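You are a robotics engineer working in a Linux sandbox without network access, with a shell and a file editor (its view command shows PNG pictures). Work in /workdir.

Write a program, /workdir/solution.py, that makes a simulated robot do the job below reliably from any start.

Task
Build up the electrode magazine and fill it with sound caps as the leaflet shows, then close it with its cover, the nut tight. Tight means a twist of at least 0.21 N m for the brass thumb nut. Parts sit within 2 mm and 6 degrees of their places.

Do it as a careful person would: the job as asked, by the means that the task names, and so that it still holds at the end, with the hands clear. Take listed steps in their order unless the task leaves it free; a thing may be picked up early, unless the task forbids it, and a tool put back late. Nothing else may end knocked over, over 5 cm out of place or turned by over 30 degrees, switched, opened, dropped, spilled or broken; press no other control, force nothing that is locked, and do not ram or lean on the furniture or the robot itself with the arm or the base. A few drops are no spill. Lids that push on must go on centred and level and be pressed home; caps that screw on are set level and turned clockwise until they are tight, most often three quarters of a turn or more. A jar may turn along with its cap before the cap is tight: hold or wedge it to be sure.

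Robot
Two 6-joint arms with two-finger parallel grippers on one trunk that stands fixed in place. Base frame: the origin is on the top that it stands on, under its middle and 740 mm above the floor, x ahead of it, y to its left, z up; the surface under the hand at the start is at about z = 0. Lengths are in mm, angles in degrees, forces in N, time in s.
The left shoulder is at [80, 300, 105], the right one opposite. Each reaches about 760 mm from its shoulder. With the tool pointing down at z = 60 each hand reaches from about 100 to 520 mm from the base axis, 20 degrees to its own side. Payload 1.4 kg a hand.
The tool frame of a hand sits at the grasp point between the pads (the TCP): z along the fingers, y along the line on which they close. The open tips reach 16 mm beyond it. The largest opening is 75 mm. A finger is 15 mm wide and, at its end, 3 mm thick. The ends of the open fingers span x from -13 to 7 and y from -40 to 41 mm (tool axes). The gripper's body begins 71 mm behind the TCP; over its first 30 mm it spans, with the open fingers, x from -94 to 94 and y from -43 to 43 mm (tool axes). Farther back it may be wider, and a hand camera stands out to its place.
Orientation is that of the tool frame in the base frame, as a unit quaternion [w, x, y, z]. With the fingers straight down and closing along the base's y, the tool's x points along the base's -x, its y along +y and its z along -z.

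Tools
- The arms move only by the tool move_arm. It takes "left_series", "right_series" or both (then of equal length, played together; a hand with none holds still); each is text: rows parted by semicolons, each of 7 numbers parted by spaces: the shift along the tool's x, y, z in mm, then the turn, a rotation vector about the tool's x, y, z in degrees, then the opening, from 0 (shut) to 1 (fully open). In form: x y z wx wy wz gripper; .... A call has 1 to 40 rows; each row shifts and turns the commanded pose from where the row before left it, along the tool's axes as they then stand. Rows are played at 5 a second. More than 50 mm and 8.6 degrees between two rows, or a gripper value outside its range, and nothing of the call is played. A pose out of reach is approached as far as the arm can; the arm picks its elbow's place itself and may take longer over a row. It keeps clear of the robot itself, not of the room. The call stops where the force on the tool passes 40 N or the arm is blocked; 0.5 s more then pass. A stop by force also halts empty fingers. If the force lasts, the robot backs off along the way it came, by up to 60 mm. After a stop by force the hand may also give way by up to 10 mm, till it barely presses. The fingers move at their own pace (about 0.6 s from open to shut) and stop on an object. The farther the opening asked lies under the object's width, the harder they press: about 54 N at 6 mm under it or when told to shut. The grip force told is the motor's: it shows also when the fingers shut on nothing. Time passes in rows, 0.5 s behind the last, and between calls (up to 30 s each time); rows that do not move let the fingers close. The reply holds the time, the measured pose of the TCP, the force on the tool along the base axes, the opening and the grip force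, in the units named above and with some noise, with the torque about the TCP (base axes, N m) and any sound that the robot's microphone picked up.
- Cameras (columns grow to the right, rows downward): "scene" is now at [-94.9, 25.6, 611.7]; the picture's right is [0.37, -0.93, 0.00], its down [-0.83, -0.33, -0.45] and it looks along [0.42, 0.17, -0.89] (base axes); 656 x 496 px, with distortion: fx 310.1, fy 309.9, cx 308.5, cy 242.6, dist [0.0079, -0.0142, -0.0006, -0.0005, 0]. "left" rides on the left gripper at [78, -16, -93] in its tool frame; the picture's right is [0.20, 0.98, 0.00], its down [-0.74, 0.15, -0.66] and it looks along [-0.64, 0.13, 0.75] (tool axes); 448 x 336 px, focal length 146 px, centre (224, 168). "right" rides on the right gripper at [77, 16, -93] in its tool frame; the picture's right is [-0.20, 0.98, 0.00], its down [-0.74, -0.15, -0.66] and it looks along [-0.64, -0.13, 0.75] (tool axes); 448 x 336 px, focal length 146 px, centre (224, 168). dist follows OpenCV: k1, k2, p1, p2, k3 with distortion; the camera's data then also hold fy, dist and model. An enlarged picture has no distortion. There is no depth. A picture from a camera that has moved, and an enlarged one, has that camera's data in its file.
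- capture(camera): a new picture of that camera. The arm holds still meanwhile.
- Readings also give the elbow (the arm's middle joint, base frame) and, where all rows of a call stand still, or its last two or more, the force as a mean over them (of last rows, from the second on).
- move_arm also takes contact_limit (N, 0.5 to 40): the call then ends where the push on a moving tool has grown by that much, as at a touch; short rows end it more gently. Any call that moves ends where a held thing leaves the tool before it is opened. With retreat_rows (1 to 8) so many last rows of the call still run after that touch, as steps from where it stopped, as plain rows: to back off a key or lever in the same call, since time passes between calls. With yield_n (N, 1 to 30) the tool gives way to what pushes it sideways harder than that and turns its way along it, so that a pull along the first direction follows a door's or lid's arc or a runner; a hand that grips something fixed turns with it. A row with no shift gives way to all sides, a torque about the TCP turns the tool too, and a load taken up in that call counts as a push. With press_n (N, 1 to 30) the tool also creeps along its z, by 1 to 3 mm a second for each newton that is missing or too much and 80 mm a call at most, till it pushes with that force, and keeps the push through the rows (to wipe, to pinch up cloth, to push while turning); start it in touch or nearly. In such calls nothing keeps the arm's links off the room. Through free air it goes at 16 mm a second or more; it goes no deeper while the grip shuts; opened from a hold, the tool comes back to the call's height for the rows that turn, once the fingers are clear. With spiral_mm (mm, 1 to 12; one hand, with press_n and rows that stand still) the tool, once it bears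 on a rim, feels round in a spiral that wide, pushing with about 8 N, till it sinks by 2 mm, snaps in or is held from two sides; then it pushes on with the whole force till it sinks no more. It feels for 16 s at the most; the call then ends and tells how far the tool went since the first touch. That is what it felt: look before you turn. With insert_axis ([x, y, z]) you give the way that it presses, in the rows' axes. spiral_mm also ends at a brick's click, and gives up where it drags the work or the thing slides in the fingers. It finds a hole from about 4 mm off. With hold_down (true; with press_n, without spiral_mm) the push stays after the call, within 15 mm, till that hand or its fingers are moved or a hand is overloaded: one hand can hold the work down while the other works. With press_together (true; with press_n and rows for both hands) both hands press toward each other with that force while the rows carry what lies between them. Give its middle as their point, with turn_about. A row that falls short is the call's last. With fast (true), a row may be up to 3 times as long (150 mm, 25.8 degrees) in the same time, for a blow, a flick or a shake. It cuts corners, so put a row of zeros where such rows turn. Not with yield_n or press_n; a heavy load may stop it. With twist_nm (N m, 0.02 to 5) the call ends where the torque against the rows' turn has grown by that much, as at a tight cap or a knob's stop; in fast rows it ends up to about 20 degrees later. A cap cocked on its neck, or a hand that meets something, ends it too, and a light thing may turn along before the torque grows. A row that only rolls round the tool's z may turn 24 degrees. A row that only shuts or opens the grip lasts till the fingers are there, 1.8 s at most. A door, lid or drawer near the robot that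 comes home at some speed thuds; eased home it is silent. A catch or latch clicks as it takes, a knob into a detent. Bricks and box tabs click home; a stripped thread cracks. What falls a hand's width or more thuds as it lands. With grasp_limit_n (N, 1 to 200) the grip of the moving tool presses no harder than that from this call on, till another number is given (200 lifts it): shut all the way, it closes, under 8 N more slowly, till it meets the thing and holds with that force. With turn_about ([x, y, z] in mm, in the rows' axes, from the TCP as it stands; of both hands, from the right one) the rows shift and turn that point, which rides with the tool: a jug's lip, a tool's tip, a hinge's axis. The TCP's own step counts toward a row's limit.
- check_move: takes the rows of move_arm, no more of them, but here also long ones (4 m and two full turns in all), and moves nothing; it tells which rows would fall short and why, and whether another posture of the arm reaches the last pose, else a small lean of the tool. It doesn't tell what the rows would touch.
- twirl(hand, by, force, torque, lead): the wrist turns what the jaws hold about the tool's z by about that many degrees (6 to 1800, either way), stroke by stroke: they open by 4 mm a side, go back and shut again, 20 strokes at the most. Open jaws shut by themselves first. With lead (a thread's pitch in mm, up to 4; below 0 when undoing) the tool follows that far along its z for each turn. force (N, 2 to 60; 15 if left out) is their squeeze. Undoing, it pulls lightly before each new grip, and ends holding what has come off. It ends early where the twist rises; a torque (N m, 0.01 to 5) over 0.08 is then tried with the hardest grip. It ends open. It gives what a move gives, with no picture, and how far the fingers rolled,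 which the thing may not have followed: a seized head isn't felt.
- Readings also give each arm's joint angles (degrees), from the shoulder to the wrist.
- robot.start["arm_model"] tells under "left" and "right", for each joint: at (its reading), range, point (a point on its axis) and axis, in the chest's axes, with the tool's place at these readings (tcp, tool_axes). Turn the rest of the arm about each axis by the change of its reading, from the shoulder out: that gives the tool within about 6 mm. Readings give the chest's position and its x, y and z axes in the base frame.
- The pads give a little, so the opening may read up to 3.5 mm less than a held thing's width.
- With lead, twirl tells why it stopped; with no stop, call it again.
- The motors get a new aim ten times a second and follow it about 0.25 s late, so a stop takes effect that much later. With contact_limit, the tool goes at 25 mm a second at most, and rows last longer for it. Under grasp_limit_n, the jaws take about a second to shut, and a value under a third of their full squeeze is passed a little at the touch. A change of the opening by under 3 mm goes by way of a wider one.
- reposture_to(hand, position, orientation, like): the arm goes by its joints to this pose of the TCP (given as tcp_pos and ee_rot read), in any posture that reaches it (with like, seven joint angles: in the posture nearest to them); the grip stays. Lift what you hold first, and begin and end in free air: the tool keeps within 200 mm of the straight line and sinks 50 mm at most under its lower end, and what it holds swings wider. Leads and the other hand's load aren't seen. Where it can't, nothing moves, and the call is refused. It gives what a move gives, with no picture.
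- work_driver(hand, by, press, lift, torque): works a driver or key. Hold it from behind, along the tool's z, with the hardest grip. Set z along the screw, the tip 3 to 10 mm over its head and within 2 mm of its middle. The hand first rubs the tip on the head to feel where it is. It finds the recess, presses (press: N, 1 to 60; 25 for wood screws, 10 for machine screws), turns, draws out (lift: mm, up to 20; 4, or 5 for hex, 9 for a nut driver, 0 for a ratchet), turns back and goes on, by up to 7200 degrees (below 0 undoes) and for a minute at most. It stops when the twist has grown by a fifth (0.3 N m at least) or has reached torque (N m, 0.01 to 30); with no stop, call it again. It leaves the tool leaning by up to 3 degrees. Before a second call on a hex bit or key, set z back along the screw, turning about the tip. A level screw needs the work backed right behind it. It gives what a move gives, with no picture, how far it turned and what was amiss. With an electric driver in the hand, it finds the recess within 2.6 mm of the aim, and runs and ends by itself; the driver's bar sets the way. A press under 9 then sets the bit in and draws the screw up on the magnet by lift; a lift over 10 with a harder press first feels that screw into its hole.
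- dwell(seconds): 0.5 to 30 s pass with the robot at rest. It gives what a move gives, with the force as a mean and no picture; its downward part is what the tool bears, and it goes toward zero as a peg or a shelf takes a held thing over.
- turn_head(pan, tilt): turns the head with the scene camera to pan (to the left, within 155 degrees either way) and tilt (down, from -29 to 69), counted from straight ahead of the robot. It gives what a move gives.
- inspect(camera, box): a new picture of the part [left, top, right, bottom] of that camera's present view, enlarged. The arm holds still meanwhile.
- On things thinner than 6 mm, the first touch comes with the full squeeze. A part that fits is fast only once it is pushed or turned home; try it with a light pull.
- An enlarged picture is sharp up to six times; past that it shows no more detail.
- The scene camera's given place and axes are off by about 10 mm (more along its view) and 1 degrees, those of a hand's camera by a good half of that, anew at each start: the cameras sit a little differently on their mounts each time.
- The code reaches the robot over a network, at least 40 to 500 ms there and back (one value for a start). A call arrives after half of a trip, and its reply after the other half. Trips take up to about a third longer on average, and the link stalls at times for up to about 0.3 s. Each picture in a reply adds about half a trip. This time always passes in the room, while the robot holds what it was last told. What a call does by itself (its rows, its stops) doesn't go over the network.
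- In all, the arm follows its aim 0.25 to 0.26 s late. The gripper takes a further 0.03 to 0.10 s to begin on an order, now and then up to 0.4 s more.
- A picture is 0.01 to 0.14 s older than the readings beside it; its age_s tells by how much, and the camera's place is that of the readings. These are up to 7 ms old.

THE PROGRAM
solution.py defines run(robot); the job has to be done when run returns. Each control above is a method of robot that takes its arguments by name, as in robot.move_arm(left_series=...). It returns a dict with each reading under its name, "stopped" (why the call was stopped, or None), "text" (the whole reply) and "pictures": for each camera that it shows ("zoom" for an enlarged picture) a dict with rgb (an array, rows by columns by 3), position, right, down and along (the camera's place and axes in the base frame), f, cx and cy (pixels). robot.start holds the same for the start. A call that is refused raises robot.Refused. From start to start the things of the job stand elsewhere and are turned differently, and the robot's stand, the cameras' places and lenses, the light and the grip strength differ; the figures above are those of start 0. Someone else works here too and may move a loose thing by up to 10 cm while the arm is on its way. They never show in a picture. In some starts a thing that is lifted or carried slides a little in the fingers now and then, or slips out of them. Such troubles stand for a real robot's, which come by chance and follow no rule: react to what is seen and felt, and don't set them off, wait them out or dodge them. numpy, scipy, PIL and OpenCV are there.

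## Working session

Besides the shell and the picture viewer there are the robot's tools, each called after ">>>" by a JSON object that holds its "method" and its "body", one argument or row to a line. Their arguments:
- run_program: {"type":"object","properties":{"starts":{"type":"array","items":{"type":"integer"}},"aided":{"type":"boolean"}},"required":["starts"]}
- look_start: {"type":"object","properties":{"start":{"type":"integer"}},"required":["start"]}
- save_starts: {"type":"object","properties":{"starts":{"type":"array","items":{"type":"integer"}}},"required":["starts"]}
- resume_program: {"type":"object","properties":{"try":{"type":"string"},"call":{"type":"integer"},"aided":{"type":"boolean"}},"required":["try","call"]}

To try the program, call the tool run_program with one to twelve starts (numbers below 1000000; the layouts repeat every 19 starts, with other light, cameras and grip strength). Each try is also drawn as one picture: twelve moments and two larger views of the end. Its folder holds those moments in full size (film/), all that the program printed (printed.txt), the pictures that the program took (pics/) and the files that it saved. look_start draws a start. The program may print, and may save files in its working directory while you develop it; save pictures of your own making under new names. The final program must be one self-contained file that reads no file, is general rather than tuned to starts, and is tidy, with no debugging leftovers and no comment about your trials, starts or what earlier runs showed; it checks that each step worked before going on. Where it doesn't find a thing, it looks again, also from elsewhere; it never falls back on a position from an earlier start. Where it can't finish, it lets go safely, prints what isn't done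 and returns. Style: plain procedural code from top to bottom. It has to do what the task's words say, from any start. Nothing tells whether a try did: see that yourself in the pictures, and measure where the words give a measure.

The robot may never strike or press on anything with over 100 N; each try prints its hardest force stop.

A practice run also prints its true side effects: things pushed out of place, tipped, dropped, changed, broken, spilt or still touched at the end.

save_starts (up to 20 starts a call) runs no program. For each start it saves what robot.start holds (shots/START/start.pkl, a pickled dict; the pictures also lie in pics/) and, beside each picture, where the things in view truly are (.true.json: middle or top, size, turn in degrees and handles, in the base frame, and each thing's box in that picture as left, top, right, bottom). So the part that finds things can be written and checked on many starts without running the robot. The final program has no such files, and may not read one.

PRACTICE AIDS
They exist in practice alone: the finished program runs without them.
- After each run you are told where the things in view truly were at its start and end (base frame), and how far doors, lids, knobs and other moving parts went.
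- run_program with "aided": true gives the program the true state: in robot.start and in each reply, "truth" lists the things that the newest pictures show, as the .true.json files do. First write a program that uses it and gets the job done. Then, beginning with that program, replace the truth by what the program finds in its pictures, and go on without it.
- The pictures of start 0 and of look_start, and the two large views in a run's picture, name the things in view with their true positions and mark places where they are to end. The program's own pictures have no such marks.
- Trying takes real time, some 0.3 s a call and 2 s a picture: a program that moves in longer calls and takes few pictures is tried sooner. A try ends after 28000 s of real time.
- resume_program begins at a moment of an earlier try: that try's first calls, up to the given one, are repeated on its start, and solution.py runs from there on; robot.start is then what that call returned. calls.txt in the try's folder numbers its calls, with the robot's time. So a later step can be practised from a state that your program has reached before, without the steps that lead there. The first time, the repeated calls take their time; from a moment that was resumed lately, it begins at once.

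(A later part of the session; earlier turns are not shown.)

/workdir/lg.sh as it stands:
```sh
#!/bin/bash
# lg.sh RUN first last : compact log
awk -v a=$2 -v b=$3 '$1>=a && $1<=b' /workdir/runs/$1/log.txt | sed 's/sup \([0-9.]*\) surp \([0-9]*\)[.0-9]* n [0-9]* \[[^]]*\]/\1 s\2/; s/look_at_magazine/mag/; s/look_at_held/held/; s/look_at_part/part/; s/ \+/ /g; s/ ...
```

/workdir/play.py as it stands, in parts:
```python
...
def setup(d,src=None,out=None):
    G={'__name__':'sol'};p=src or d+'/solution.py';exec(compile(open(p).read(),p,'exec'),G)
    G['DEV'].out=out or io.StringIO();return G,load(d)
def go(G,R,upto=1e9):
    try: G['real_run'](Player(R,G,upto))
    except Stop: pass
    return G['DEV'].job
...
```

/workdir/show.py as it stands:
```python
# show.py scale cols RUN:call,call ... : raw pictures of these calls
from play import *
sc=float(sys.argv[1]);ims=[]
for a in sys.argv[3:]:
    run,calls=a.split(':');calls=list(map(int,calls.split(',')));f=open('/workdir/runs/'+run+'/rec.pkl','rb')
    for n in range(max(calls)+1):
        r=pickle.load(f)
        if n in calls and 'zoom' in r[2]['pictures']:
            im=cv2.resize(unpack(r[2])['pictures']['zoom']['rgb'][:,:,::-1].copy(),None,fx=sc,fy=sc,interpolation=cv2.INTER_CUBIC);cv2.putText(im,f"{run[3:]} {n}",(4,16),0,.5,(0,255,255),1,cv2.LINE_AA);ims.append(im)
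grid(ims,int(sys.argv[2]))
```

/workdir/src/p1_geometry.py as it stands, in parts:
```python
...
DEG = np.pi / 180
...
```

```bash
cd /workdir; ./lg.sh 027_start11 190 420 190 | grep -v "aim\|lower\|regrip\|mag -> \|twist_felt" | sed 's/stopped in row/row/; s/(.* hand): the torque grew by the amount asked; the commanded pose is now the measured one//' | cut -c1-150 | head -90
```

```text
 201 316.8 held -> 0.55 s0 rel [-0.8 -0.5 82.7] lean 1.53 open 30.70 true [373, 137, 92] tilt 3
 201 316.8 line_up -> True
 206 323.8 held -> 0.61 s0 rel [ 0.9 -0.1 72.2] lean 1.69 open 30.70 true [371, 138, 82] tilt 0
 208 343.5 turn_hand -> True [-0.24, 0.13, 0.14] q6 100.30
 209 345.5 turn_hand -> True [-0.38, -0.9, -0.11] q6 100.30
 211 345.5 held -> 0.58 s0 rel [ 0.3 0.5 71.7] lean 1.45 open 30.70 true [371, 138, 81] tilt 0
 212 348.9 turn_hand -> True [-0.15, 0.24, -0.07] q6 100.00
 212 348.9 start_thread -> True
 212 348.9 run_down left
 214 348.9 held -> 0.57 s0 rel [ 0.3 0.6 71.4] lean 1.21 open 30.70 true [371, 138, 81] tilt 0
 216 359.6 turn_hand -> True [-0.01, 0.14, -0.09] q6 -103.30
 219 364.3 STOPPED move_arm row 6  [-0.1, 0.6, -0.1] [1, 0.7, 0.6]
 219 364.3 turn_hand -> False [0.04, -0.06, -0.12] q6 -97.69
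 222 369.2 turn_hand -> True [0.1, 0.11, -0.11] q6 -103.30
 224 371.4 tighten left
 225 373.1 turn_hand -> True [-0.11, 0.03, 0.12] q6 -101.20
 228 377.8 turn_hand -> True [0.14, 0.48, 0.15] q6 -100.00
 231 382.4 turn_hand -> True [0.24, 0.43, 0.1] q6 -97.80
 234 387.1 turn_hand -> True [-0.13, 0.07, 0.12] q6 -95.60
 237 391.8 turn_hand -> True [0.17, 0.24, 0.15] q6 -93.69
 240 396.4 turn_hand -> True [-0.15, -0.05, 0.13] q6 -91.60
 242 399.4 tighten -> 0.01
 244 399.4 held -> 0.55 s3 rel [ 0.5 0.2 72.1] lean 1.02 open 30.70 true [371, 138, 81] tilt 0
 246 404.3 turn_hand -> True [0.13, 0.08, -0.1] q6 -103.40
 249 411.0 STOPPED move_arm row 13  [0.9, 0.8, 0.6] [0.4, -0.9, 0.2]
 249 411.0 turn_hand -> False [-0.34, -0.61, -0.12] q6 -75.50
 252 416.7 turn_hand -> True [0.06, 0.12, -0.04] q6 -103.40
 256 422.1 tighten left
 257 423.9 turn_hand -> True [-0.02, 0.08, 0.13] q6 -101.20
 260 428.6 turn_hand -> True [-0.07, 0.31, 0.12] q6 -100.00
 263 433.2 turn_hand -> True [0.05, 0.44, 0.15] q6 -98.20
 266 437.9 turn_hand -> True [-0.12, -0.1, 0.12] q6 -95.60
 269 442.6 turn_hand -> True [0.26, 0.39, 0.12] q6 -93.60
 272 447.3 turn_hand -> True [-0.09, -0.04, 0.12] q6 -91.30
 274 450.3 tighten -> 0.01
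 276 450.3 held -> 0.55 s6 rel [ 0.6 -0.1 71.6] lean 0.91 open 30.40 true [371, 138, 81] tilt 0
 278 455.3 turn_hand -> True [-0.02, 0.17, -0.09] q6 -103.50
 281 463.1 STOPPED move_arm row 17  [2.3, 1.4, 0.5] [-0.5, -0.6, 1.4]
 281 463.1 turn_hand -> False [-0.64, -0.67, -0.12] q6 -60.70
 284 468.6 turn_hand -> True [0.08, 0.07, -0.07] q6 -103.30
 288 474.1 tighten left
 289 475.9 turn_hand -> True [0.02, 0.08, 0.11] q6 -101.10
 292 480.6 turn_hand -> True [-0.03, 0.03, 0.11] q6 -99.30
 295 485.3 turn_hand -> True [0, 0, 0.12] q6 -96.70
 298 490.0 turn_hand -> True [-0.36, -0.49, 0.14] q6 -94.80
 301 494.6 turn_hand -> True [0.04, 0.02, 0.11] q6 -92.80
 304 499.2 turn_hand -> True [0.08, -0.12, 0.12] q6 -91.50
 306 502.1 tighten -> 0.02
 308 502.1 held -> 0.56 s10 rel [ 0.8 -0.2 71.3] lean 0.89 open 30.40 true [371, 138, 80] tilt 0
 310 507.2 turn_hand -> True [-0.03, 0.15, -0.09] q6 -103.10
 315 526.5 turn_hand -> True [-0.02, -0.18, 0.1] q6 102.60
 317 526.5 held -> 0.56 s5 rel [ 0.2 0.8 70.1] lean 1.22 open 30.70 true [371, 138, 80] tilt 0
 319 537.2 turn_hand -> True [0, 0.11, -0.07] q6 -103.10
 323 544.0 STOPPED move_arm row 8  [0.5, -0.5, 1.1] [-0.8, -0.6, 1]
 323 544.0 turn_hand -> False [-0.28, -0.84, -0.11] q6 -92.20
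 326 548.6 turn_hand -> True [-0.02, 0.13, -0.04] q6 -103.29
 330 554.4 tighten left
 331 556.2 turn_hand -> True [0.07, 0.33, 0.17] q6 -101.50
 334 560.9 turn_hand -> True [0, 0.06, 0.1] q6 -99.40
 337 565.6 turn_hand -> True [0.05, 0.15, 0.1] q6 -97.90
 340 570.2 turn_hand -> True [0.02, -0.14, 0.08] q6 -95.20
 343 574.8 turn_hand -> True [-0.03, 0.01, 0.08] q6 -93.20
 346 579.5 turn_hand -> True [0.1, -0.01, 0.14] q6 -91.70
 348 582.4 tighten -> 0.02
 350 582.4 held -> 0.58 s14 rel [ 0.9 -0.3 70.3] lean 1.22 open 30.40 true [371, 138, 80] tilt 0
 352 587.3 turn_hand -> True [-0.05, 0.16, -0.07] q6 -103.30
 355 593.2 STOPPED move_arm row 10  [0.5, -0.8, -0.2] [-1.3, -0.9, 0.3]
 355 593.2 turn_hand -> False [0.06, -0.22, -0.07] q6 -84.90
 358 598.4 turn_hand -> True [0.07, 0.09, -0.07] q6 -103.29
 362 604.0 tighten left
 363 605.8 turn_hand -> True [0.08, 0.25, 0.11] q6 -101.30
 366 610.5 turn_hand -> True [-0.25, -0.08, 0.12] q6 -99.10
 369 615.2 turn_hand -> True [0.02, -0.05, 0.16] q6 -96.70
 372 619.8 turn_hand -> True [-0.06, 0.12, 0.1] q6 -95.40
 375 624.6 turn_hand -> True [0.03, -0.19, 0.1] q6 -93.20
 378 629.2 turn_hand -> True [0.1, 0.36, 0.12] q6 -91.50
 380 632.2 tighten -> 0.02
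 382 632.2 held -> 0.56 s14 rel [ 0.8 -0.6 70.1] lean 1.56 open 30.40 true [371, 138, 79] tilt 0
 384 637.3 turn_hand -> True [-0.04, 0.13, -0.08] q6 -103.40
 392 662.2 turn_hand -> True [0.13, 0.28, 0.1] q6 102.71
 394 662.2 held -> 0.59 s9 rel [ 0.3 0.6 69.5] lean 1.38 open 31.00 true [371, 138, 79] tilt 0
 396 673.0 turn_hand -> True [-0.01, 0.16, -0.08] q6 -103.20
 400 680.5 STOPPED move_arm row 8  [1.2, 0.3, 1.2] [-0.6, -0.3, -0.2]
 400 680.5 turn_hand -> False [-0.39, -0.72, -0.15] q6 -90.90
 403 685.1 turn_hand -> True [-0.05, 0.14, -0.1] q6 -103.31
 407 690.8 tighten left
 408 692.5 turn_hand -> True [-0.03, 0.2, 0.11] q6 -101.40
 411 697.1 turn_hand -> True [-0.09, 0.27, 0.11] q6 -99.60
 414 701.7 turn_hand -> True [0.01, 0.22, 0.09] q6 -97.50
 417 706.3 turn_hand -> True [-0.07, 0.31, 0.15] q6 -95.70
```

```bash
cd /workdir; ./lg.sh 027_start9 323 400 150 | cut -c1-150 | head -60; python3 show.py 1 4 027_start9:326,352,361,365,375,382,389,396
```

```text
 323 460.1 held -> 0.51 s2 rel [ 0.2 0.1 68.3] lean 0.59 open 30.40 true [371, 138, 77] tilt 0
 325 469.1 turn_hand -> True [-0.04, 0.14, -0.09] q6 -107.50
 326 469.1 mag -> 0.60 s0
 328 472.0 aim -> 2.99
 330 474.7 lower -> -0.36
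 331 475.9 regrip_nut -> True
 333 491.0 turn_hand -> True [-0.02, -0.11, 0.12] q6 98.69
 334 491.0 mag -> 0.72 s0 rel [ 0.8 -0.3 68.4] lean 0.77 open 31.00 true [371, 138, 76] tilt 0
 335 491.0 held -> 0.50 s1 rel [ 0.4 -0.1 68. ] lean 1.23 open 31.00 true [371, 138, 76] tilt 0
 337 500.0 turn_hand -> True [-0.01, 0.16, -0.08] q6 -107.60
 338 500.0 mag -> 0.61 s0
 343 507.3 aim -> 2.71
 344 509.1 lower -> 0.38
 345 510.3 regrip_nut -> True
 347 525.2 turn_hand -> True [0.08, 0.06, 0.11] q6 98.70
 348 525.2 mag -> 0.70 s0 rel [ 0.9 -0.1 68.2] lean 0.76 open 31.20 true [371, 138, 75] tilt 0
 349 525.2 held -> 0.48 s3 rel [ 0.6 -0.3 67.5] lean 1.31 open 31.20 true [371, 138, 75] tilt 0
 351 534.2 turn_hand -> True [-0.05, 0.15, -0.09] q6 -107.40
 352 534.2 mag -> 0.62 s0
 356 540.6 aim -> 3.11
 357 542.2 lower -> 0.19
 358 543.9 regrip_nut -> True
 360 559.2 turn_hand -> True [0.08, -0.08, 0.16] q6 98.69
 361 559.2 mag -> 0.74 s0 rel [ 1. 0. 67.3] lean 0.89 open 30.80 true [371, 138, 75] tilt 0
 362 559.2 held -> 0.48 s3 rel [ 0.5 -0.4 66.8] lean 1.40 open 30.80 true [371, 138, 75] tilt 0
 364 568.2 turn_hand -> True [0, 0.15, -0.1] q6 -107.29
 365 568.2 mag -> 0.61 s0
 368 572.7 aim -> 4.50
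 371 577.4 lower -> 8.36
 372 578.8 regrip_nut -> False
 374 581.9 turn_hand -> True [-0.01, 0.13, -0.07] q6 -107.90
 375 581.9 mag -> 0.62 s2
 375 581.9 aim -> 14.82
 378 587.1 lower -> 9.64
 379 588.5 regrip_nut -> False
 381 591.6 turn_hand -> True [-0.06, 0.12, -0.02] q6 -107.70
 382 591.6 mag -> 0.64 s0
 382 591.6 aim -> 17.09
 385 596.7 lower -> 9.67
 386 598.1 regrip_nut -> False
 388 601.4 turn_hand -> True [-0.09, 0.01, -0.05] q6 -107.90
 389 601.4 mag -> 0.64 s2
 389 601.4 aim -> 12.50
 392 606.6 lower -> 9.03
 393 608.0 regrip_nut -> False
 395 610.8 turn_hand -> True [-0.01, 0.1, -0.1] q6 -107.90
 396 610.8 mag -> 0.63 s0
 396 610.8 aim -> 16.88
 399 616.0 lower -> 9.51
 400 617.2 regrip_nut -> False
```

View /workdir/pics/a.png

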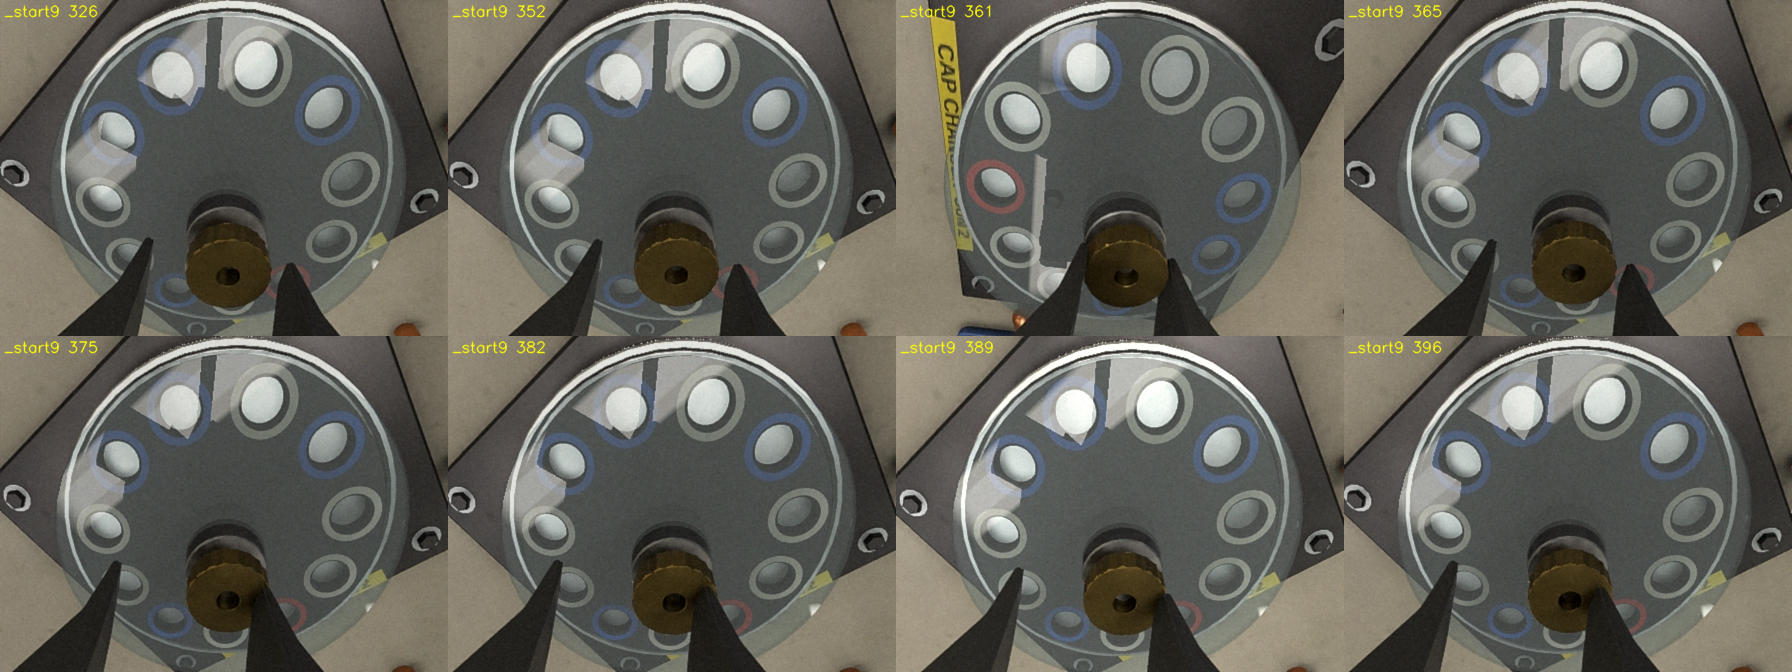

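```bash
cd /workdir; cat > t50.py <<'E'
import os
os.environ['OMP_NUM_THREADS']='1';os.environ['OPENBLAS_NUM_THREADS']='1'
from play import *
run,a,b=sys.argv[1],int(sys.argv[2]),int(sys.argv[3]);G,R=setup('/workdir/runs/'+run)
f=G['follow'];DEG=np.pi/180
def g(job,hand,path,*aa,**k):
    arm=job.arms[hand];q0=arm.q.copy()
    r=f(job,hand,path,*aa,**k)
    n=G['DEV'].n
    if n>=a and path:
        T=G['tool_pose'](job,hand);rel=(np.linalg.inv(job.fixed['housing'])@T@G['NUT_HOLD'])[:3,3]
        print(n,sys._getframe(1).f_code.co_name[:9],'want',(path[-1]-q0)/DEG,'short',(path[-1]-arm.q)/DEG,'cmd-q',(arm.command-arm.q)/DEG,'xl',arm.extra_lead[0,3:5]/DEG,arm.extra_lead[1,3:5]/DEG,'rel',rel)
    return r
G['follow']=g
go(G,R,b)
E
time python3 t50.py 027_start9 300 380
```

```text
300 turn_hand want [  13.6    0.2    0.1    1.1   -1.2 -206.6] short [ 0.2 -0.1  0.4 -0.  -0.  -0.2] cmd-q [-0.1 -1.6  1.5 -1.4 -1.  -1. ] xl [-0.1 -0.2] [-0.1  0.1] rel [-1.1 -1.  70.9]
302 aim want [ 0.   0.   0.  -0.8  0.   0. ] short [ 0.   0.  -0.  -0.2 -0.3  0.1] cmd-q [-0.  -0.4 -0.2 -1.6 -0.3  0. ] xl [-0.1 -0.2] [-0.1  0.1] rel [-3.9 -2.3 71.2]
303 aim want [0.  0.  0.  1.1 0.  0. ] short [ 0.  -0.   0.1 -0.4 -0.   0. ] cmd-q [-0.  -0.5 -0.1  0.8 -0.  -0.1] xl [-0.2 -0.2] [-0.1  0.1] rel [ 1.2  0.1 71.3]
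304 lower want [0.  0.3 0.  0.  0.  0. ] short [-0.1  0.1  0.   0.1  0.  -0. ] cmd-q [-0.1  0.8 -0.2 -0.1 -0.  -0.1] xl [-0.2 -0.2] [-0.1  0.1] rel [ 1.3  0.1 70.1]
307 turn_hand want [-13.9  -0.4   0.5  -1.6   0.9 206.3] short [-0.3 -0.3  0.6 -0.8 -0.1  0.8] cmd-q [-0.1 -2.   1.5 -2.2  0.7  1.4] xl [-0.2 -0.2] [-0.1  0.1] rel [ 0.3  0.9 70. ]
311 turn_hand want [  13.7   -0.2    0.9    0.2   -1.1 -206.6] short [ 0.1 -0.1  0.8 -0.1 -0.1 -0.2] cmd-q [-0.2 -1.7  1.8 -1.5 -1.  -1. ] xl [-0.2 -0.2] [-0.1  0.1] rel [-1.9 -1.7 72.5]
313 aim want [ 0.   0.   0.  -0.8 -0.8  0. ] short [-0.1  0.  -0.1 -0.2 -0.3  0. ] cmd-q [-0.2 -0.4 -0.3 -1.6 -1.3 -0. ] xl [-0.2 -0.2] [-0.1  0.1] rel [-2.8 -4.4 72.2]
314 aim want [0.  0.  0.  1.  1.1 0. ] short [-0.  -0.   0.3 -0.6 -0.   0. ] cmd-q [-0.1 -0.4  0.1  0.4  1.  -0.1] xl [-0.5 -0.2] [-0.1  0.1] rel [ 1.1  0.6 73.7]
315 aim want [ 0.   0.   0.  -1.3  0.   0. ] short [ 0.   0.   0.1 -0.7  0.1  0. ] cmd-q [-0.  -0.4 -0.1 -2.1  0.1 -0.1] xl [-0.5 -0.2] [-0.1  0.1] rel [-1.4 -0.6 74.4]
316 aim want [0.  0.  0.  0.2 0.  0. ] short [-0.   0.   0.   0.1  0.  -0. ] cmd-q [-0.1 -0.4 -0.2  0.9 -0.  -0.1] xl [-0.4 -0.2] [-0.1  0.1] rel [-1.5 -0.6 74.5]
317 lower want [0. 1. 0. 0. 0. 0.] short [-0.   0.2  0.   0.1 -0.  -0. ] cmd-q [-0.1  0.9 -0.2 -0.2 -0.  -0.1] xl [-0.4 -0.2] [-0.1  0.1] rel [-1.3 -0.5 70.2]
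318 lower want [0.  0.4 0.  0.  0.  0. ] short [-0.1  0.1  0.2 -0.   0.   0. ] cmd-q [-0.1  0.8  0.  -0.3  0.  -0.1] xl [-0.4 -0.2] [-0.1  0.1] rel [-2.1 -1.1 69.5]
321 turn_hand want [-14.1  -2.    2.6  -3.6   0.4 206.1] short [-0.3 -0.5  0.8 -1.1  0.1  0.2] cmd-q [-0.1 -2.2  1.7 -2.5  0.9  0.9] xl [-0.4 -0.2] [-0.1  0.1] rel [ 0.3 -0.3 69.4]
325 turn_hand want [  13.8    0.6   -0.2    1.2   -0.9 -206.4] short [ 0.2 -0.3  1.  -0.3 -0.  -0.4] cmd-q [-0.2 -1.8  2.  -1.7 -1.  -1.2] xl [-0.4 -0.2] [-0.1  0.1] rel [-2.3 -1.9 71.8]
327 aim want [ 0.   0.   0.   0.  -0.8  0. ] short [-0.  -0.   0.1  0.1 -0.3 -0. ] cmd-q [-0.1 -0.4 -0.1 -0.2 -1.3 -0.1] xl [-0.4 -0.2] [-0.1  0.1] rel [-2.  -4.1 71.8]
328 aim want [0.  0.  0.  0.7 1.1 0. ] short [-0.  -0.1  0.5 -0.7  0.  -0. ] cmd-q [-0.1 -0.5  0.4  0.2  1.  -0.1] xl [-0.7 -0.2] [-0.1  0.1] rel [-0.4 -0.1 74.7]
329 lower want [0. 1. 0. 0. 0. 0.] short [-0.  -0.   0.2  0.2  0.1  0. ] cmd-q [-0.1  0.7  0.1 -0.3  0.1 -0.1] xl [-0.7 -0.2] [-0.1  0.1] rel [-1.2 -0.5 70. ]
330 lower want [0.  0.4 0.  0.  0.  0. ] short [-0.  -0.3  0.5 -0.1 -0.  -0. ] cmd-q [-0.1  0.5  0.3 -0.5 -0.1 -0.1] xl [-0.7 -0.2] [-0.1  0.1] rel [-3.1 -1.4 68.5]
333 turn_hand want [-13.6  -3.7   4.7  -5.6   0.9 206.5] short [-0.3 -0.6  1.  -1.1  0.2  0.4] cmd-q [-0.1 -2.3  1.9 -2.6  1.   1. ] xl [-0.7 -0.2] [-0.1  0.1] rel [ 0.2 -0.8 68.1]
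337 turn_hand want [  13.5    1.7   -1.1    2.6   -1.3 -207.3] short [ 0.1 -0.3  1.2 -0.6  0.  -0.3] cmd-q [-0.2 -1.8  2.3 -2.  -0.9 -1.1] xl [-0.7 -0.2] [-0.1  0.1] rel [-1.8 -2.1 72.3]
339 aim want [ 0.   0.   0.  -0.8 -0.8  0. ] short [-0.2 -0.   0.4 -0.6 -0.3 -0. ] cmd-q [-0.2 -0.4  0.2 -2.  -1.4 -0.1] xl [-0.7 -0.2] [-0.1  0.1] rel [-3.5 -4.7 74.3]
340 aim want [0.  0.  0.  0.7 1.1 0. ] short [ 0.1  0.   0.5 -0.5  0.1  0.1] cmd-q [ 0.  -0.4  0.3  0.1  1.   0. ] xl [-0.9 -0.2] [-0.1  0.1] rel [-2.3 -1.2 76.9]
341 aim want [ 0.   0.   0.  -0.8  0.   0. ] short [-0.  -0.   0.8 -0.6  0.1 -0. ] cmd-q [-0.1 -0.5  0.6 -2.   0.1 -0.1] xl [-0.9 -0.2] [-0.1  0.1] rel [-5.9 -2.9 80.5]
342 aim want [0.  0.  0.  0.6 0.  0. ] short [-0.1  0.1  0.5 -0.4  0.   0. ] cmd-q [-0.2 -0.4  0.3 -0.  -0.  -0.1] xl [-0.9 -0.2] [-0.1  0.1] rel [-4.5 -2.2 82.4]
343 aim want [0.  0.  0.  0.8 0.  0. ] short [-0.  -0.   0.6 -0.3  0.  -0.1] cmd-q [-0.1 -0.4  0.5  0.   0.  -0.2] xl [-0.9 -0.2] [-0.1  0.1] rel [-2.5 -1.4 85.2]
344 lower want [0.  2.9 0.  0.  0.  0. ] short [ 0.  -0.4  0.5  0.   0.1  0.1] cmd-q [-0.   0.4  0.4 -0.5  0.1  0. ] xl [-0.9 -0.2] [-0.1  0.1] rel [-3.8 -2.  68.9]
347 turn_hand want [-13.4  -6.6   8.4  -9.5   1.6 206.7] short [-0.2 -0.6  1.  -1.2  0.3  0.6] cmd-q [ 0.  -2.3  1.9 -2.7  1.1  1.3] xl [-0.9 -0.2] [-0.1  0.1] rel [ 0.  -0.5 69.2]
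351 turn_hand want [  13.2    2.7   -2.4    3.8   -2.3 -207.6] short [ 0.  -0.4  1.2 -0.5  0.1 -0.5] cmd-q [-0.3 -2.   2.3 -1.9 -0.8 -1.3] xl [-0.9 -0.2] [-0.1  0.1] rel [-1.8 -2.8 70.8]
353 aim want [0.  0.  0.  0.6 0.7 0. ] short [-0.2 -0.1  0.5  0.  -0.3  0. ] cmd-q [-0.2 -0.5  0.3  0.4  0.7 -0. ] xl [-0.9 -0.3] [-0.1  0.1] rel [-3.1 -0.3 73.8]
354 aim want [ 0.   0.   0.  -0.8 -1.2  0. ] short [-0.  -0.   1.  -0.5 -0.4  0. ] cmd-q [-0.1 -0.5  0.8 -1.9 -1.4 -0.1] xl [-0.9 -0.3] [-0.1  0.1] rel [-7.4 -4.5 77.9]
355 aim want [0.  0.  0.  0.8 0.5 0. ] short [-0.   0.1  0.4  0.1  0.2 -0. ] cmd-q [-0.  -0.4  0.2  0.4  1.1 -0.1] xl [-0.9 -0.2] [-0.1  0.1] rel [-6.8 -3.9 79.7]
356 aim want [0.  0.  0.  1.5 0.  0. ] short [-0.  -0.   0.3 -0.1  0.1  0. ] cmd-q [-0.1 -0.4  0.1  0.3  0.1 -0.1] xl [-0.9 -0.2] [-0.1  0.1] rel [-1.5 -1.5 80.7]
357 lower want [0.  2.2 0.  0.  0.  0. ] short [-0.  -0.3  0.4  0.1  0.  -0. ] cmd-q [-0.1  0.4  0.2 -0.4 -0.  -0.1] xl [-0.9 -0.2] [-0.1  0.1] rel [-2.2 -1.9 68.2]
360 turn_hand want [-13.7  -5.6   7.1  -8.2   1.5 206.5] short [-0.1 -0.7  1.  -1.1  0.3  0.5] cmd-q [ 0.1 -2.3  1.9 -2.7  1.1  1.2] xl [-0.9 -0.2] [-0.1  0.1] rel [ 0.1  0.4 67.7]
364 turn_hand want [  13.4    2.1   -2.     3.3   -2.  -207.1] short [ 0.  -0.6  1.7 -0.8  0.3 -0.6] cmd-q [-0.3 -2.1  2.7 -2.2 -0.6 -1.4] xl [-0.9 -0.2] [-0.1  0.1] rel [-2.4 -3.8 70.9]
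366 aim want [0.  0.  0.  0.8 1.  0. ] short [-0.  -0.   0.5 -0.1  0.1 -0. ] cmd-q [-0.1 -0.5  0.3  0.2  1.1 -0.1] xl [-0.9 -0.1] [-0.1  0.1] rel [-2.1 -1.4 73.7]
367 aim want [ 0.   0.   0.  -0.8  0.   0. ] short [ 0.  -0.   0.7 -0.6  0.1  0.1] cmd-q [-0.  -0.4  0.5 -2.   0.1  0. ] xl [-0.9 -0.1] [-0.1  0.1] rel [-5.2 -2.9 76.8]
368 aim want [0.  0.  0.  0.6 0.  0. ] short [-0.   0.   0.6  0.3 -0.   0. ] cmd-q [-0.1 -0.4  0.4  0.6 -0.  -0.1] xl [-0.8 -0.1] [-0.1  0.1] rel [-7.3 -3.9 79.7]
369 lower want [0.  2.1 0.  0.  0.  0. ] short [ 0.1  0.6  1.2 -0.4  0.  -0. ] cmd-q [ 0.   1.3  1.  -0.9  0.  -0.1] xl [-0.8 -0.1] [-0.1  0.1] rel [-10.2  -4.8  76.2]
370 lower want [0.  1.7 0.  0.  0.  0. ] short [-0.1  0.7  1.2 -1.  -0.  -0.1] cmd-q [-0.1  1.5  1.  -1.5 -0.  -0.2] xl [-0.8 -0.1] [-0.1  0.1] rel [-10.6  -5.   75.8]
371 lower want [0.  1.8 0.  0.  0.  0. ] short [-0.   0.9  1.2 -0.9 -0.  -0. ] cmd-q [-0.1  1.6  1.  -1.4 -0.  -0.1] xl [-0.8 -0.1] [-0.1  0.1] rel [-11.4  -5.4  75.6]
374 turn_hand want [-0.3 -4.7  7.9 -2.8 -0.6 -0.6] short [-0.3  0.4  1.5  1.6 -0.5 -0. ] cmd-q [-0.6 -1.1  2.5  0.2 -1.5 -0.8] xl [-0.8 -0.1] [-0.1  0.1] rel [-13.6  -5.7  78.2]
376 lower want [0. 2. 0. 0. 0. 0.] short [-0.2  0.5  1.5 -1.2 -0.3 -0.1] cmd-q [-0.3  1.3  1.3 -1.7 -0.3 -0.1] xl [-0.8 -0.1] [-0.1  0.1] rel [-15.1  -7.5  77.2]
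377 lower want [0.  1.8 0.  0.  0.  0. ] short [-0.1  1.1  0.9 -0.7  0.   0. ] cmd-q [-0.1  1.8  0.7 -1.2 -0.  -0.1] xl [-0.8 -0.1] [-0.1  0.1] rel [-15.8  -8.5  76.7]
378 lower want [0.  1.9 0.  0.  0.  0. ] short [ 0.   1.1  1.1 -0.8 -0.  -0. ] cmd-q [-0.   1.8  0.9 -1.3 -0.  -0.1] xl [-0.8 -0.1] [-0.1  0.1] rel [-16.9  -8.9  76.9]
real	1m1.730s
user	1m0.437s
sys	0m0.726s
```

```bash
cd /workdir; ./lg.sh 027_start10 78 180 200 | grep -v "mag ->" | cut -c1-200 | head -70
```

```text
 80 115.7 lower -> 1.02
 82 115.7 held -> 0.78 s0 rel [ 0.7 -0.3 25.1] lean 0.30 open 34.30 true [371, 138, 37] tilt 0
 82 115.7 put_in -> True
 82 115.7 let_go left
 84 119.9 move_tool -> True [12 25 45] miss [-0.7 1.1 -0.3]
 84 119.9 let_go -> True
 84 119.9 seat_part -> True
 84 119.9 plan_grasp -> cover [747.5 453.2 8. ] lean 0.00 left tilt 58.00 q [ 11.8 69.5 36.8 18.9 -8.7 -28.8]
 84 119.9 pick left
 88 125.9 part -> 0.49 s6 cover [748.4 450.4 8. ] lean 0.00 true [745, 452, 8] tilt 0
 89 128.1 move_tool -> True [30 16] miss [1.7 0.7 6.1]
 90 128.1 part -> 0.45 s3 cover [749. 452.6 7.9] lean 0.00 true [745, 452, 8] tilt 0
 91 130.3 move_tool -> True [8 0] miss [ 2.7 -0.3 10.4]
 92 130.3 part -> 0.47 s0 cover [749.2 453.5 8. ] lean 0.00 true [745, 452, 8] tilt 0
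 93 132.3 move_tool -> True [0] miss [ 0.4 -0. 2.9]
 94 132.3 part -> 0.46 s0 cover [749. 453.6 8. ] lean 0.00 true [745, 452, 8] tilt 0
 95 134.3 move_tool -> True [0] miss [-0.1 -0.1 -0.6]
 96 134.3 part -> 0.46 s1 cover [748.6 452.9 7.9] lean 0.00 true [745, 452, 8] tilt 0
 99 140.1 move_tool -> True [12 45] miss [ 0.9 0.6 -3.4]
 99 140.1 pick -> lost
 100 148.0 survey
 127 174.9 survey -> True housing [374.4 138.7 0. ] cover [766 433 8] 1.00; copper [488 72 11] 0.82; copper [557 101 11] 0.82; copper [ 405 -119 11] 0.80; nut [499 236 9] 0.79; copper [ 74 -150 11] 0.
 127 174.9 plan_grasp -> cover [766.1 433.2 8. ] lean 0.00 left tilt 61.00 q [ 7.9 74.7 28.1 20.6 -19.4 -40.5]
 127 174.9 pick left
 131 186.6 part -> 0.57 s2 cover [768.1 431.3 8. ] lean 0.00 true [763, 431, 8] tilt 0
 132 189.2 move_tool -> True [30 16] miss [-1.4 3.6 -3.5]
 133 189.2 part -> 0.43 s2 cover [770. 432.3 8. ] lean 0.00 true [763, 431, 8] tilt 0
 133 189.2 move_tool -> False [8 0] miss [-2.1 2.6 11.2] F None
 134 190.8 move_tool -> False [12 45] miss [ -5.4 2.1 -32.5]
 134 190.8 pick -> lost
 135 199.0 survey
 162 225.2 survey -> True housing [374.4 138.7 0. ] cover [767 433 8] 1.00; copper [ 406 -120 11] 0.81; copper [489 72 11] 0.81; copper [558 100 11] 0.80; copper [ 74 -150 11] 0.80; copper [442 45 11]
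 162 225.2 plan_grasp -> cover [766.5 433.3 8. ] lean 0.00 left tilt 64.00 q [ 15.4 73.6 33.2 12.4 13.5 -29.3]
 162 225.2 pick left
 166 236.7 part -> 0.50 s1 cover [766.2 430.5 8. ] lean 0.00 true [763, 431, 8] tilt 0
 167 239.5 move_tool -> True [30 16] miss [ 0.2 -0.4 3.5]
 168 239.5 part -> 0.48 s1 cover [767.3 431.4 8. ] lean 0.00 true [763, 431, 8] tilt 0
 169 241.7 move_tool -> True [8 0] miss [ 0.7 -0.1 10.5]
 170 241.7 part -> 0.44 s0 cover [767.9 432.5 8. ] lean 0.00 true [764, 431, 8] tilt 0
 171 243.8 move_tool -> True [0] miss [ 2.1 -0.8 10.2]
 172 243.8 part -> 0.42 s0 cover [769.2 432.9 8. ] lean 0.00 true [765, 431, 8] tilt 0
 173 245.8 move_tool -> True [0] miss [ 0.6 -0.6 8.9]
 174 245.8 part -> 0.44 s0 cover [769.1 433.3 8. ] lean 0.00 true [765, 431, 8] tilt 0
 176 249.9 move_tool -> True [12 45] miss [ -0.1 -1.6 -11.3]
 176 249.9 pick -> lost
 177 257.9 survey
```

```bash
cd /workdir; ./lg.sh 027_start9 118 165 200 | grep -v "mag ->" | cut -c1-200 | head -40; echo; ./lg.sh 027_start17 78 135 200 | grep -v "mag ->" | cut -c1-200 | head -50
```

```text
 118 130.2 held -> 0.80 s0 rel [ 0.5 -0.1 24.7] lean 0.09 open 34.00 true [371, 138, 37] tilt 0
 118 130.2 put_in -> True
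 118 130.2 let_go left
 120 133.9 move_tool -> True [12 25 45] miss [-0.2 0.9 -0.3]
 120 133.9 let_go -> True
 120 133.9 seat_part -> True
 120 133.9 plan_grasp -> cover [753.3 379.5 8. ] lean 0.00 left tilt 54.00 q [ 8.2 71.3 30.4 24.5 2.8 -15.7]
 120 133.9 pick left
 124 138.5 part -> 0.44 s5 cover [752. 375.2 8. ] lean 0.00 true [754, 378, 8] tilt 0
 125 140.5 move_tool -> True [30 16] miss [ 0.3 -2. 2.7]
 126 140.5 part -> 0.46 s6 cover [752.9 378.2 7.9] lean 0.00 true [754, 378, 8] tilt 0
 127 142.4 move_tool -> True [8 0] miss [ 3.1 -2.2 10. ]
 128 142.4 part -> 0.46 s1 cover [752.7 379.3 8. ] lean 0.00 true [754, 378, 8] tilt 0
 129 144.1 move_tool -> True [0] miss [ 0.2 -2.3 -0.9]
 130 144.1 part -> 0.42 s6 cover [752.2 380. 7.8] lean 0.00 true [754, 378, 8] tilt 0
 131 146.0 move_tool -> True [0] miss [ 1.1 -1.4 1.2]
 132 146.0 part -> none cover [752.2 380. 7.8] lean 0.00 true [754, 378, 8] tilt 0
 134 149.5 move_tool -> True [12 45] miss [-0.6 -0.1 1.6]
 135 149.5 held -> none rel [-108.2 -440. 47.2] lean 12.35 open 32.30 true [759, 377, 54] tilt 4
 135 149.5 pick -> lost
 135 149.5 set_down left
 138 153.2 held -> none rel [ 209.8 -192.1 54.9] lean 8.65 open 32.30 true [359, 422, 64] tilt 14
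 139 155.5 move_tool -> True [20. 8. -1.5] miss [2. 2. 2.6]
 139 155.5 let_go left
 141 158.7 move_tool -> True [12 25 45] miss [-0.5 -1.2 -0.9]
 141 158.7 let_go -> True
 141 158.7 set_down -> True
 142 166.1 survey

 78 87.2 held -> 0.71 s0 rel [ 0. -0. 24.7] lean 0.06 open 34.10 true [336, 102, 37] tilt 0
 78 87.2 put_in -> True
 78 87.2 let_go left
 80 91.1 move_tool -> True [12 25 45] miss [-0.8 1.1 -1. ]
 80 91.1 let_go -> True
 80 91.1 seat_part -> True
 80 91.1 plan_grasp -> cover [687.4 326.4 8. ] lean 0.00 left tilt 42.00 q [ 2.4 61.1 44. 35.2 0.2 -0.7]
 80 91.1 pick left
 84 96.0 part -> 0.63 s1 cover [688.1 323.8 8. ] lean 0.00 true [688, 326, 8] tilt 0
 85 97.8 move_tool -> True [30 16] miss [0.7 2. 5.3]
 86 97.8 part -> 0.59 s0 cover [687.9 325.3 8. ] lean 0.00 true [688, 326, 8] tilt 0
 87 99.5 move_tool -> True [8 0] miss [-1.4 -0.3 -0.9]
 88 99.5 part -> 0.49 s0 cover [687.3 326. 7.9] lean 0.00 true [688, 326, 8] tilt 0
 90 103.1 move_tool -> True [12 45] miss [ 0.2 0.2 -2.2]
 91 103.1 held -> 0.48 s0 rel [ -96.9 -411.1 43.2] lean 4.34 open 31.70 true [694, 325, 49] tilt 4
 91 103.1 pick -> held
 91 103.1 seat_part left
 91 103.1 set_down left
 93 105.8 STOPPED move_arm stopped in row 10 (left hand): the held thing left the tool; the commanded pose is now the measured one [-0.7, -0.9, -0.6] [0.4, -0.3, 0.2]
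 93 105.8 travel -> False
 97 110.3 held -> none rel [ 191.2 -232.6 49.2] lean 0.81 open 0.00 true [609, 388, 8] tilt 0
 98 112.5 move_tool -> True [20. 8. -1.5] miss [2.4 1. 0.5]
 98 112.5 let_go left
 100 115.7 move_tool -> True [12 25 45] miss [0.6 0.1 0.7]
 100 115.7 let_go -> True
 100 115.7 set_down -> True
 100 115.7 seat_part -> True
 100 115.7 plan_grasp -> cover [360. 400. 8.] lean 0.00 left tilt 16.00 q [ 17.8 10.3 117.1 38.8 -0.1 -1.3]
 100 115.7 pick left
 104 119.3 part -> none cover [360. 400. 8.] lean 0.00 true [609, 388, 8] tilt 0
 104 119.3 pick -> lost
 105 125.5 survey
 134 144.3 survey -> True housing [335.5 102.4 0. ] cover [608 389 8] 1.00; copper [382 -82 11] 0.80; copper [198 156 11] 0.80; copper [130 229 11] 0.80; copper [410 -36 11] 0.79; copper [135 -26 15] 
 134 144.3 plan_grasp -> cover [608.3 388.8 8. ] lean 0.00 left tilt 31.00 q [ 9.1 50.2 59.3 41.7 0.1 -0.7]
 134 144.3 pick left
```

```bash
cd /workdir; ./lg.sh 027_start0 150 440 260 | grep -v "mag ->\|calibrate\|find_fingers" | cut -c1-330 | head -50
```

```text
 150 176.9 part -> none nut [579.9 45.5 9. ] lean 0.00 true [661, 49, 9] tilt 0
 151 178.8 move_tool -> True [8 0] miss [ 3.4 -1.5 6.6]
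 152 178.8 part -> none nut [579.9 45.5 9. ] lean 0.00 true [661, 49, 9] tilt 0
 153 180.6 move_tool -> True [0] miss [ 0.2 -0.2 1. ]
 154 180.6 part -> none nut [579.9 45.5 9. ] lean 0.00 true [661, 49, 9] tilt 0
 157 185.8 move_tool -> True [12 45] miss [-1. 0.5 -3.6]
 157 185.8 pick -> lost
 158 194.2 survey
 217 251.4 survey -> True housing [338.3 92. -0. ] copper [ 407 -156 11] 0.82; copper [169 102 11] 0.82; copper [111 165 11] 0.81; copper [ 284 -198 11] 0.80; copper [ 430 -108 11] 0.79; copper [171 -97 15] 0.78; nut [664 31 9] 0.77; silver [ 173 -184 15] 0.71
 217 251.4 plan_grasp -> nut [663.7 31.3 9. ] lean 0.00 left tilt 46.00 q [-21.5 69.7 29.1 39.3 2. 1.1]
 217 251.4 pick left
 221 264.5 part -> none nut [663.7 31.3 9. ] lean 0.00 true [661, 49, 9] tilt 0
 221 264.5 pick -> lost
 222 273.4 survey
 278 320.7 survey -> True housing [338.3 92. -0. ] copper [169 102 11] 0.83; copper [ 407 -157 11] 0.82; copper [111 166 11] 0.81; copper [ 430 -108 11] 0.81; copper [ 284 -198 11] 0.81; copper [171 -97 15] 0.75; silver [ 174 -184 15] 0.68; red [272 1 11] 0.63
 278 320.7 search_with_hands nut
 391 437.4 search_with_hands -> ('nut', array([664.3, 31.4, 9. ]), 'lean', 0, np.float64(0.62))
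 391 437.4 plan_grasp -> nut [664.3 31.4 9. ] lean 0.00 left tilt 52.00 q [-26.6 67.6 35.5 34.4 -24.9 -30.3]
 392 453.1 pick left
 397 463.6 part -> 0.54 s0 nut [663.8 32.1 9. ] lean 0.00 true [661, 49, 9] tilt 0
 398 465.9 move_tool -> True [30 16] miss [ 1.4 -3.7 13.2]
 399 465.9 part -> 0.57 s1 nut [663.8 30.2 9. ] lean 0.00 true [661, 49, 9] tilt 0
 400 468.1 move_tool -> True [8 0] miss [-0.8 0.4 -1.3]
 401 468.1 part -> 0.59 s1 nut [663.3 29.9 8.9] lean 0.00 true [661, 49, 9] tilt 0
 403 471.9 move_tool -> True [12 45] miss [ 0.4 0.2 -2.7]
 404 471.9 held -> 0.39 s12 rel [-276.9 -194.9 41.4] lean 5.73 open 31.60 true [667, 47, 50] tilt 4
 404 471.9 pick -> held
 404 471.9 seat_part left
 404 471.9 set_down left
 407 476.1 held -> 0.37 s5 rel [ 188. -149. 52.1] lean 7.38 open 31.60 true [307, 338, 61] tilt 6
 408 478.4 move_tool -> True [20. 8. -1.5] miss [1.6 1. 1.4]
 408 478.4 let_go left
 410 481.8 move_tool -> True [12 25 45] miss [-2.2 -0.9 -1.6]
 410 481.8 let_go -> True
 410 481.8 set_down -> True
 410 481.8 seat_part -> True
 410 481.8 search_with_hands nut
 421 493.2 search_with_hands -> ('nut', array([308.4, 327.3, 9. ]), 'lean', 0, np.float64(0.74))
 421 493.2 plan_grasp -> nut [308.4 327.3 9. ] lean 0.00 left tilt 0.00 q [ -1.1 3.2 126. 55.1 1.2 81.6]
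 421 493.2 pick left
 425 499.2 part -> 0.62 s0 nut [311.9 330. 9. ] lean 0.00 true [303, 338, 9] tilt 0
 426 501.4 move_tool -> True [30 16] miss [ 3.8 -0.5 1.2]
 427 501.4 part -> 0.62 s0 nut [311.9 330.4 8.9] lean 0.00 true [303, 338, 9] tilt 0
 428 503.4 move_tool -> True [8 0] miss [ 2.1 -0.5 0.2]
 429 503.4 part -> 0.54 s0 nut [312. 330.5 9. ] lean 0.00 true [303, 338, 9] tilt 0
 431 507.1 move_tool -> True [12 45] miss [-1.7 0.1 -0.6]
 432 507.1 held -> 0.65 s0 rel [ 190.4 -145.8 44.4] lean 1.13 open 30.30 true [304, 338, 54] tilt 0
 432 507.1 pick -> held
 432 507.1 seat_part left
 432 507.1 start_thread left
```

```bash
cd /workdir; ./lg.sh 027_start1 155 360 260 | grep -v "mag ->\|calibrate\|find_fingers" | cut -c1-230 | head -90
```

```text
 156 241.0 held -> 0.39 s0 rel [ 0.3 0.7 49.3] lean 0.30 open 31.80 true [265, -190, 57] tilt 0
 156 241.0 put_in -> True
 156 241.0 let_go left
 158 246.0 move_tool -> True [12 25 45] miss [-0.2 2.4 -9.3]
 158 246.0 let_go -> True
 158 246.0 seat_part -> True
 158 246.0 plan_grasp -> nut [ 159.2 -248.8 9. ] lean 0.00 right tilt 0.00 q [ 12.6 -33.6 150.9 59.3 -0.1 37.6]
 160 256.4 pick right
 162 257.4 CHECK_MOVE ["right hand would fall short: row 24, 25, 26, 27, 28, 29, 30, 31, 32, 33, 34, 35, 36, 37, 38, 39, 40 (row 24: the arm would meet the robot's body; short by 3.0 mm and 1.0 degrees; no clear posture reaches th
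 162 257.4 travel -> False
 162 257.4 pick -> moved
 162 257.4 plan_grasp -> nut [ 159.2 -248.8 9. ] lean 0.00 right tilt 0.00 q [ 18.7 -31.3 150. 57.9 -0.1 23.8]
 162 257.4 pick right
 166 267.0 part -> 0.52 s0 nut [ 159.4 -250. 9. ] lean 0.00 true [150, -258, 9] tilt 0
 167 269.4 move_tool -> True [30 16] miss [ 0. 0.6 -0.6]
 168 269.4 part -> 0.48 s0 nut [ 158.9 -250.4 9. ] lean 0.00 true [150, -258, 9] tilt 0
 169 271.6 MOVE_ARM ["right hand out of reach, approached as far as the arm can: row 3 (row 3: the arm would meet the robot's body; short by 5.0 mm and 0.0 degrees)", "right joints allow a turn about the tool's z of: [10, 0]"] [[-
 169 271.6 move_tool -> False [8 0] miss [0. 0.1 6.2]
 172 276.0 move_tool -> True [12 45] miss [ 0.2 -0.1 0.3]
 172 276.0 pick -> lost
 173 283.2 survey
 227 348.5 survey -> True housing [ 273.1 -177.7 -0. ] copper [ 366 -582 11] 0.82; copper [ 486 -203 11] 0.82; copper [ 450 -290 11] 0.81; copper [ 425 -242 11] 0.81; copper [ 436 -191 11] 0.80; copper [ 123 -138 11] 0.79; red [ 4
 227 348.5 plan_grasp -> nut [ 160.8 -249.1 9. ] lean 0.00 right tilt 20.00 q [-10.7 -14.8 147.5 60.5 -10.9 33.4]
 227 348.5 pick right
 229 350.4 CHECK_MOVE ["right hand would fall short: row 25, 26, 27, 28, 29, 30, 31, 32, 33, 34, 35, 36, 37, 38, 39, 40 (row 25: the arm would meet the robot's body; short by 4.0 mm and 2.0 degrees; another posture of the arm reac
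 229 350.4 travel -> False
 229 350.4 pick -> moved
 229 350.4 plan_grasp -> nut [ 160.8 -249.1 9. ] lean 0.00 left tilt 52.00 q [-82.5 34. 95.8 -3.5 -7.4 -16.7]
 229 350.4 pick left
 231 352.0 CHECK_MOVE ["left hand would fall short: row 40 (row 40: the arm would meet the robot's body; short by 6.0 mm and 1.0 degrees; no clear posture reaches the last pose from here; it does with the tool turned by [-5, 7, -1
 231 352.0 travel -> False
 231 352.0 pick -> moved
 231 352.0 plan_grasp -> nut [ 160.8 -249.1 9. ] lean 0.00 right tilt 30.00 q [ 88. -10.2 150.1 60.9 16.8 -32.9]
 231 352.0 pick right
 233 353.6 CHECK_MOVE ["right hand would fall short: row 24, 25, 26, 27, 28, 29, 30, 31, 32, 33, 34, 35, 36, 37, 38, 39, 40 (row 24: the arm would meet the robot's body; short by 16.0 mm and 4.0 degrees; no clear posture reaches t
 233 353.6 travel -> False
 233 353.6 pick -> moved
 233 353.6 plan_grasp -> nut [ 160.8 -249.1 9. ] lean 0.00 left tilt 58.00 q [-81.3 31.8 104.6 -16.1 -7.2 -33.1]
 233 353.6 pick left
 238 366.5 part -> 0.39 s1 nut [ 157.2 -248.7 9. ] lean 0.00 true [150, -258, 9] tilt 0
 239 368.9 move_tool -> True [30 16] miss [ 4.7 -0.3 5.6]
 240 368.9 part -> 0.43 s0 nut [ 157. -248.6 9. ] lean 0.00 true [150, -258, 9] tilt 0
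 241 371.0 MOVE_ARM ["left hand out of reach, approached as far as the arm can: row 3 (row 3: the arm would meet the robot's body; short by 11.0 mm and 1.0 degrees)", "left joints allow a turn about the tool's z of: [0, -80]"] [[1
 241 371.0 move_tool -> False [8 0] miss [ 4.6 -2. 17.9]
 244 376.0 move_tool -> True [12 45] miss [2.7 0.5 1.5]
 244 376.0 pick -> lost
 246 386.8 survey
 300 452.1 survey -> True housing [ 273.1 -177.7 -0. ] copper [ 366 -582 11] 0.83; copper [ 436 -190 11] 0.83; copper [ 450 -289 11] 0.81; copper [ 425 -242 11] 0.81; copper [ 486 -203 11] 0.80; copper [ 123 -138 11] 0.80; red [ 3
 300 452.1 plan_grasp -> nut [ 160.9 -249. 9. ] lean 0.00 right tilt 0.00 q [ 12.1 -33.2 150.8 59.1 -0. 37.7]
 300 452.1 pick right
 302 454.3 CHECK_MOVE ["right hand would fall short: row 25, 26, 27, 28, 29, 30, 31, 32, 33, 34, 35, 36, 37, 38, 39, 40 (row 25: the arm would meet the robot's body; short by 4.0 mm and 1.0 degrees; no clear posture reaches the la
 302 454.3 travel -> False
 302 454.3 pick -> moved
 302 454.3 plan_grasp -> nut [ 160.9 -249. 9. ] lean 0.00 right tilt 20.00 q [-10.6 -14.8 147.5 60.5 -10.9 33.4]
 302 454.3 pick right
 304 455.9 CHECK_MOVE ["right hand would fall short: row 26, 27, 28, 29, 30, 31, 32, 33, 34, 35, 36, 37, 38, 39, 40 (row 26: the arm would meet the robot's body; short by 4.0 mm and 3.0 degrees; another posture of the arm reaches 
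 304 455.9 travel -> False
 304 455.9 pick -> moved
 304 455.9 plan_grasp -> nut [ 160.9 -249. 9. ] lean 0.00 right tilt 30.00 q [ 88. -10.2 150. 60.9 16.8 -32.9]
 304 455.9 pick right
 306 457.6 CHECK_MOVE ["right hand would fall short: row 24, 25, 26, 27, 28, 29, 30, 31, 32, 33, 34, 35, 36, 37, 38, 39, 40 (row 24: the arm would meet the robot's body; short by 16.0 mm and 4.0 degrees; no clear posture reaches t
 306 457.6 travel -> False
 306 457.6 pick -> moved
 306 457.6 plan_grasp -> nut [ 160.9 -249. 9. ] lean 0.00 left tilt 52.00 q [-82.5 33.9 95.9 -3.6 -7.4 -16.7]
 306 457.6 pick left
 308 459.2 CHECK_MOVE ["left hand would fall short: row 40 (row 40: the arm would meet the robot's body; short by 6.0 mm and 1.0 degrees; no clear posture reaches the last pose from here; it does with the tool turned by [-5, 7, -1
 308 459.2 travel -> False
 308 459.2 pick -> moved
 308 459.2 plan_grasp -> nut [ 160.9 -249. 9. ] lean 0.00 right tilt 0.00 q [ 18.2 -30.9 149.8 57.7 -0.1 23.7]
 308 459.2 pick right
 312 468.6 part -> 0.52 s0 nut [ 158.9 -249.4 9. ] lean 0.00 true [150, -258, 9] tilt 0
 313 471.3 move_tool -> True [30 16] miss [-0.8 -1.1 0.1]
 314 471.3 part -> 0.51 s0 nut [ 158.6 -249.8 9.1] lean 0.00 true [150, -258, 9] tilt 0
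 315 473.9 move_tool -> True [8 0] miss [-0.3 -0.4 1. ]
 316 473.9 part -> 0.50 s0 nut [ 158.5 -249.9 9.1] lean 0.00 true [150, -258, 9] tilt 0
 318 478.2 move_tool -> True [12 45] miss [-0.5 -0.5 -0. ]
 319 478.2 held -> 0.48 s0 rel [116.4 70. 45.2] lean 1.85 open 30.90 true [150, -259, 54] tilt 0
 319 478.2 pick -> held
 319 478.2 seat_part right
 319 478.2 start_thread right
 319 478.2 line_up right
 320 478.2 CHECK_MOVE ["right hand would fall short: row 3, 4, 5, 6, 7, 8, 9, 10, 11, 12, 13, 14, 15, 16, 17, 18, 19, 20 (row 3: the arm would meet the robot's body; short by 2.0 mm and 3.0 degrees; another posture of the arm reac
 320 478.2 travel -> False
 320 478.2 line_up -> False
 320 478.2 start_thread -> False
 320 478.2 seat_part -> False
 320 478.2 set_down right
 323 485.4 held -> 0.61 s0 rel [ 3.2 -194.8 44.8] lean 0.42 open 30.90 true [262, 4, 54] tilt 1
 324 488.4 move_tool -> True [20. 8. -1.5] miss [-1.3 -1.9 1.7]
 324 488.4 let_go right
```

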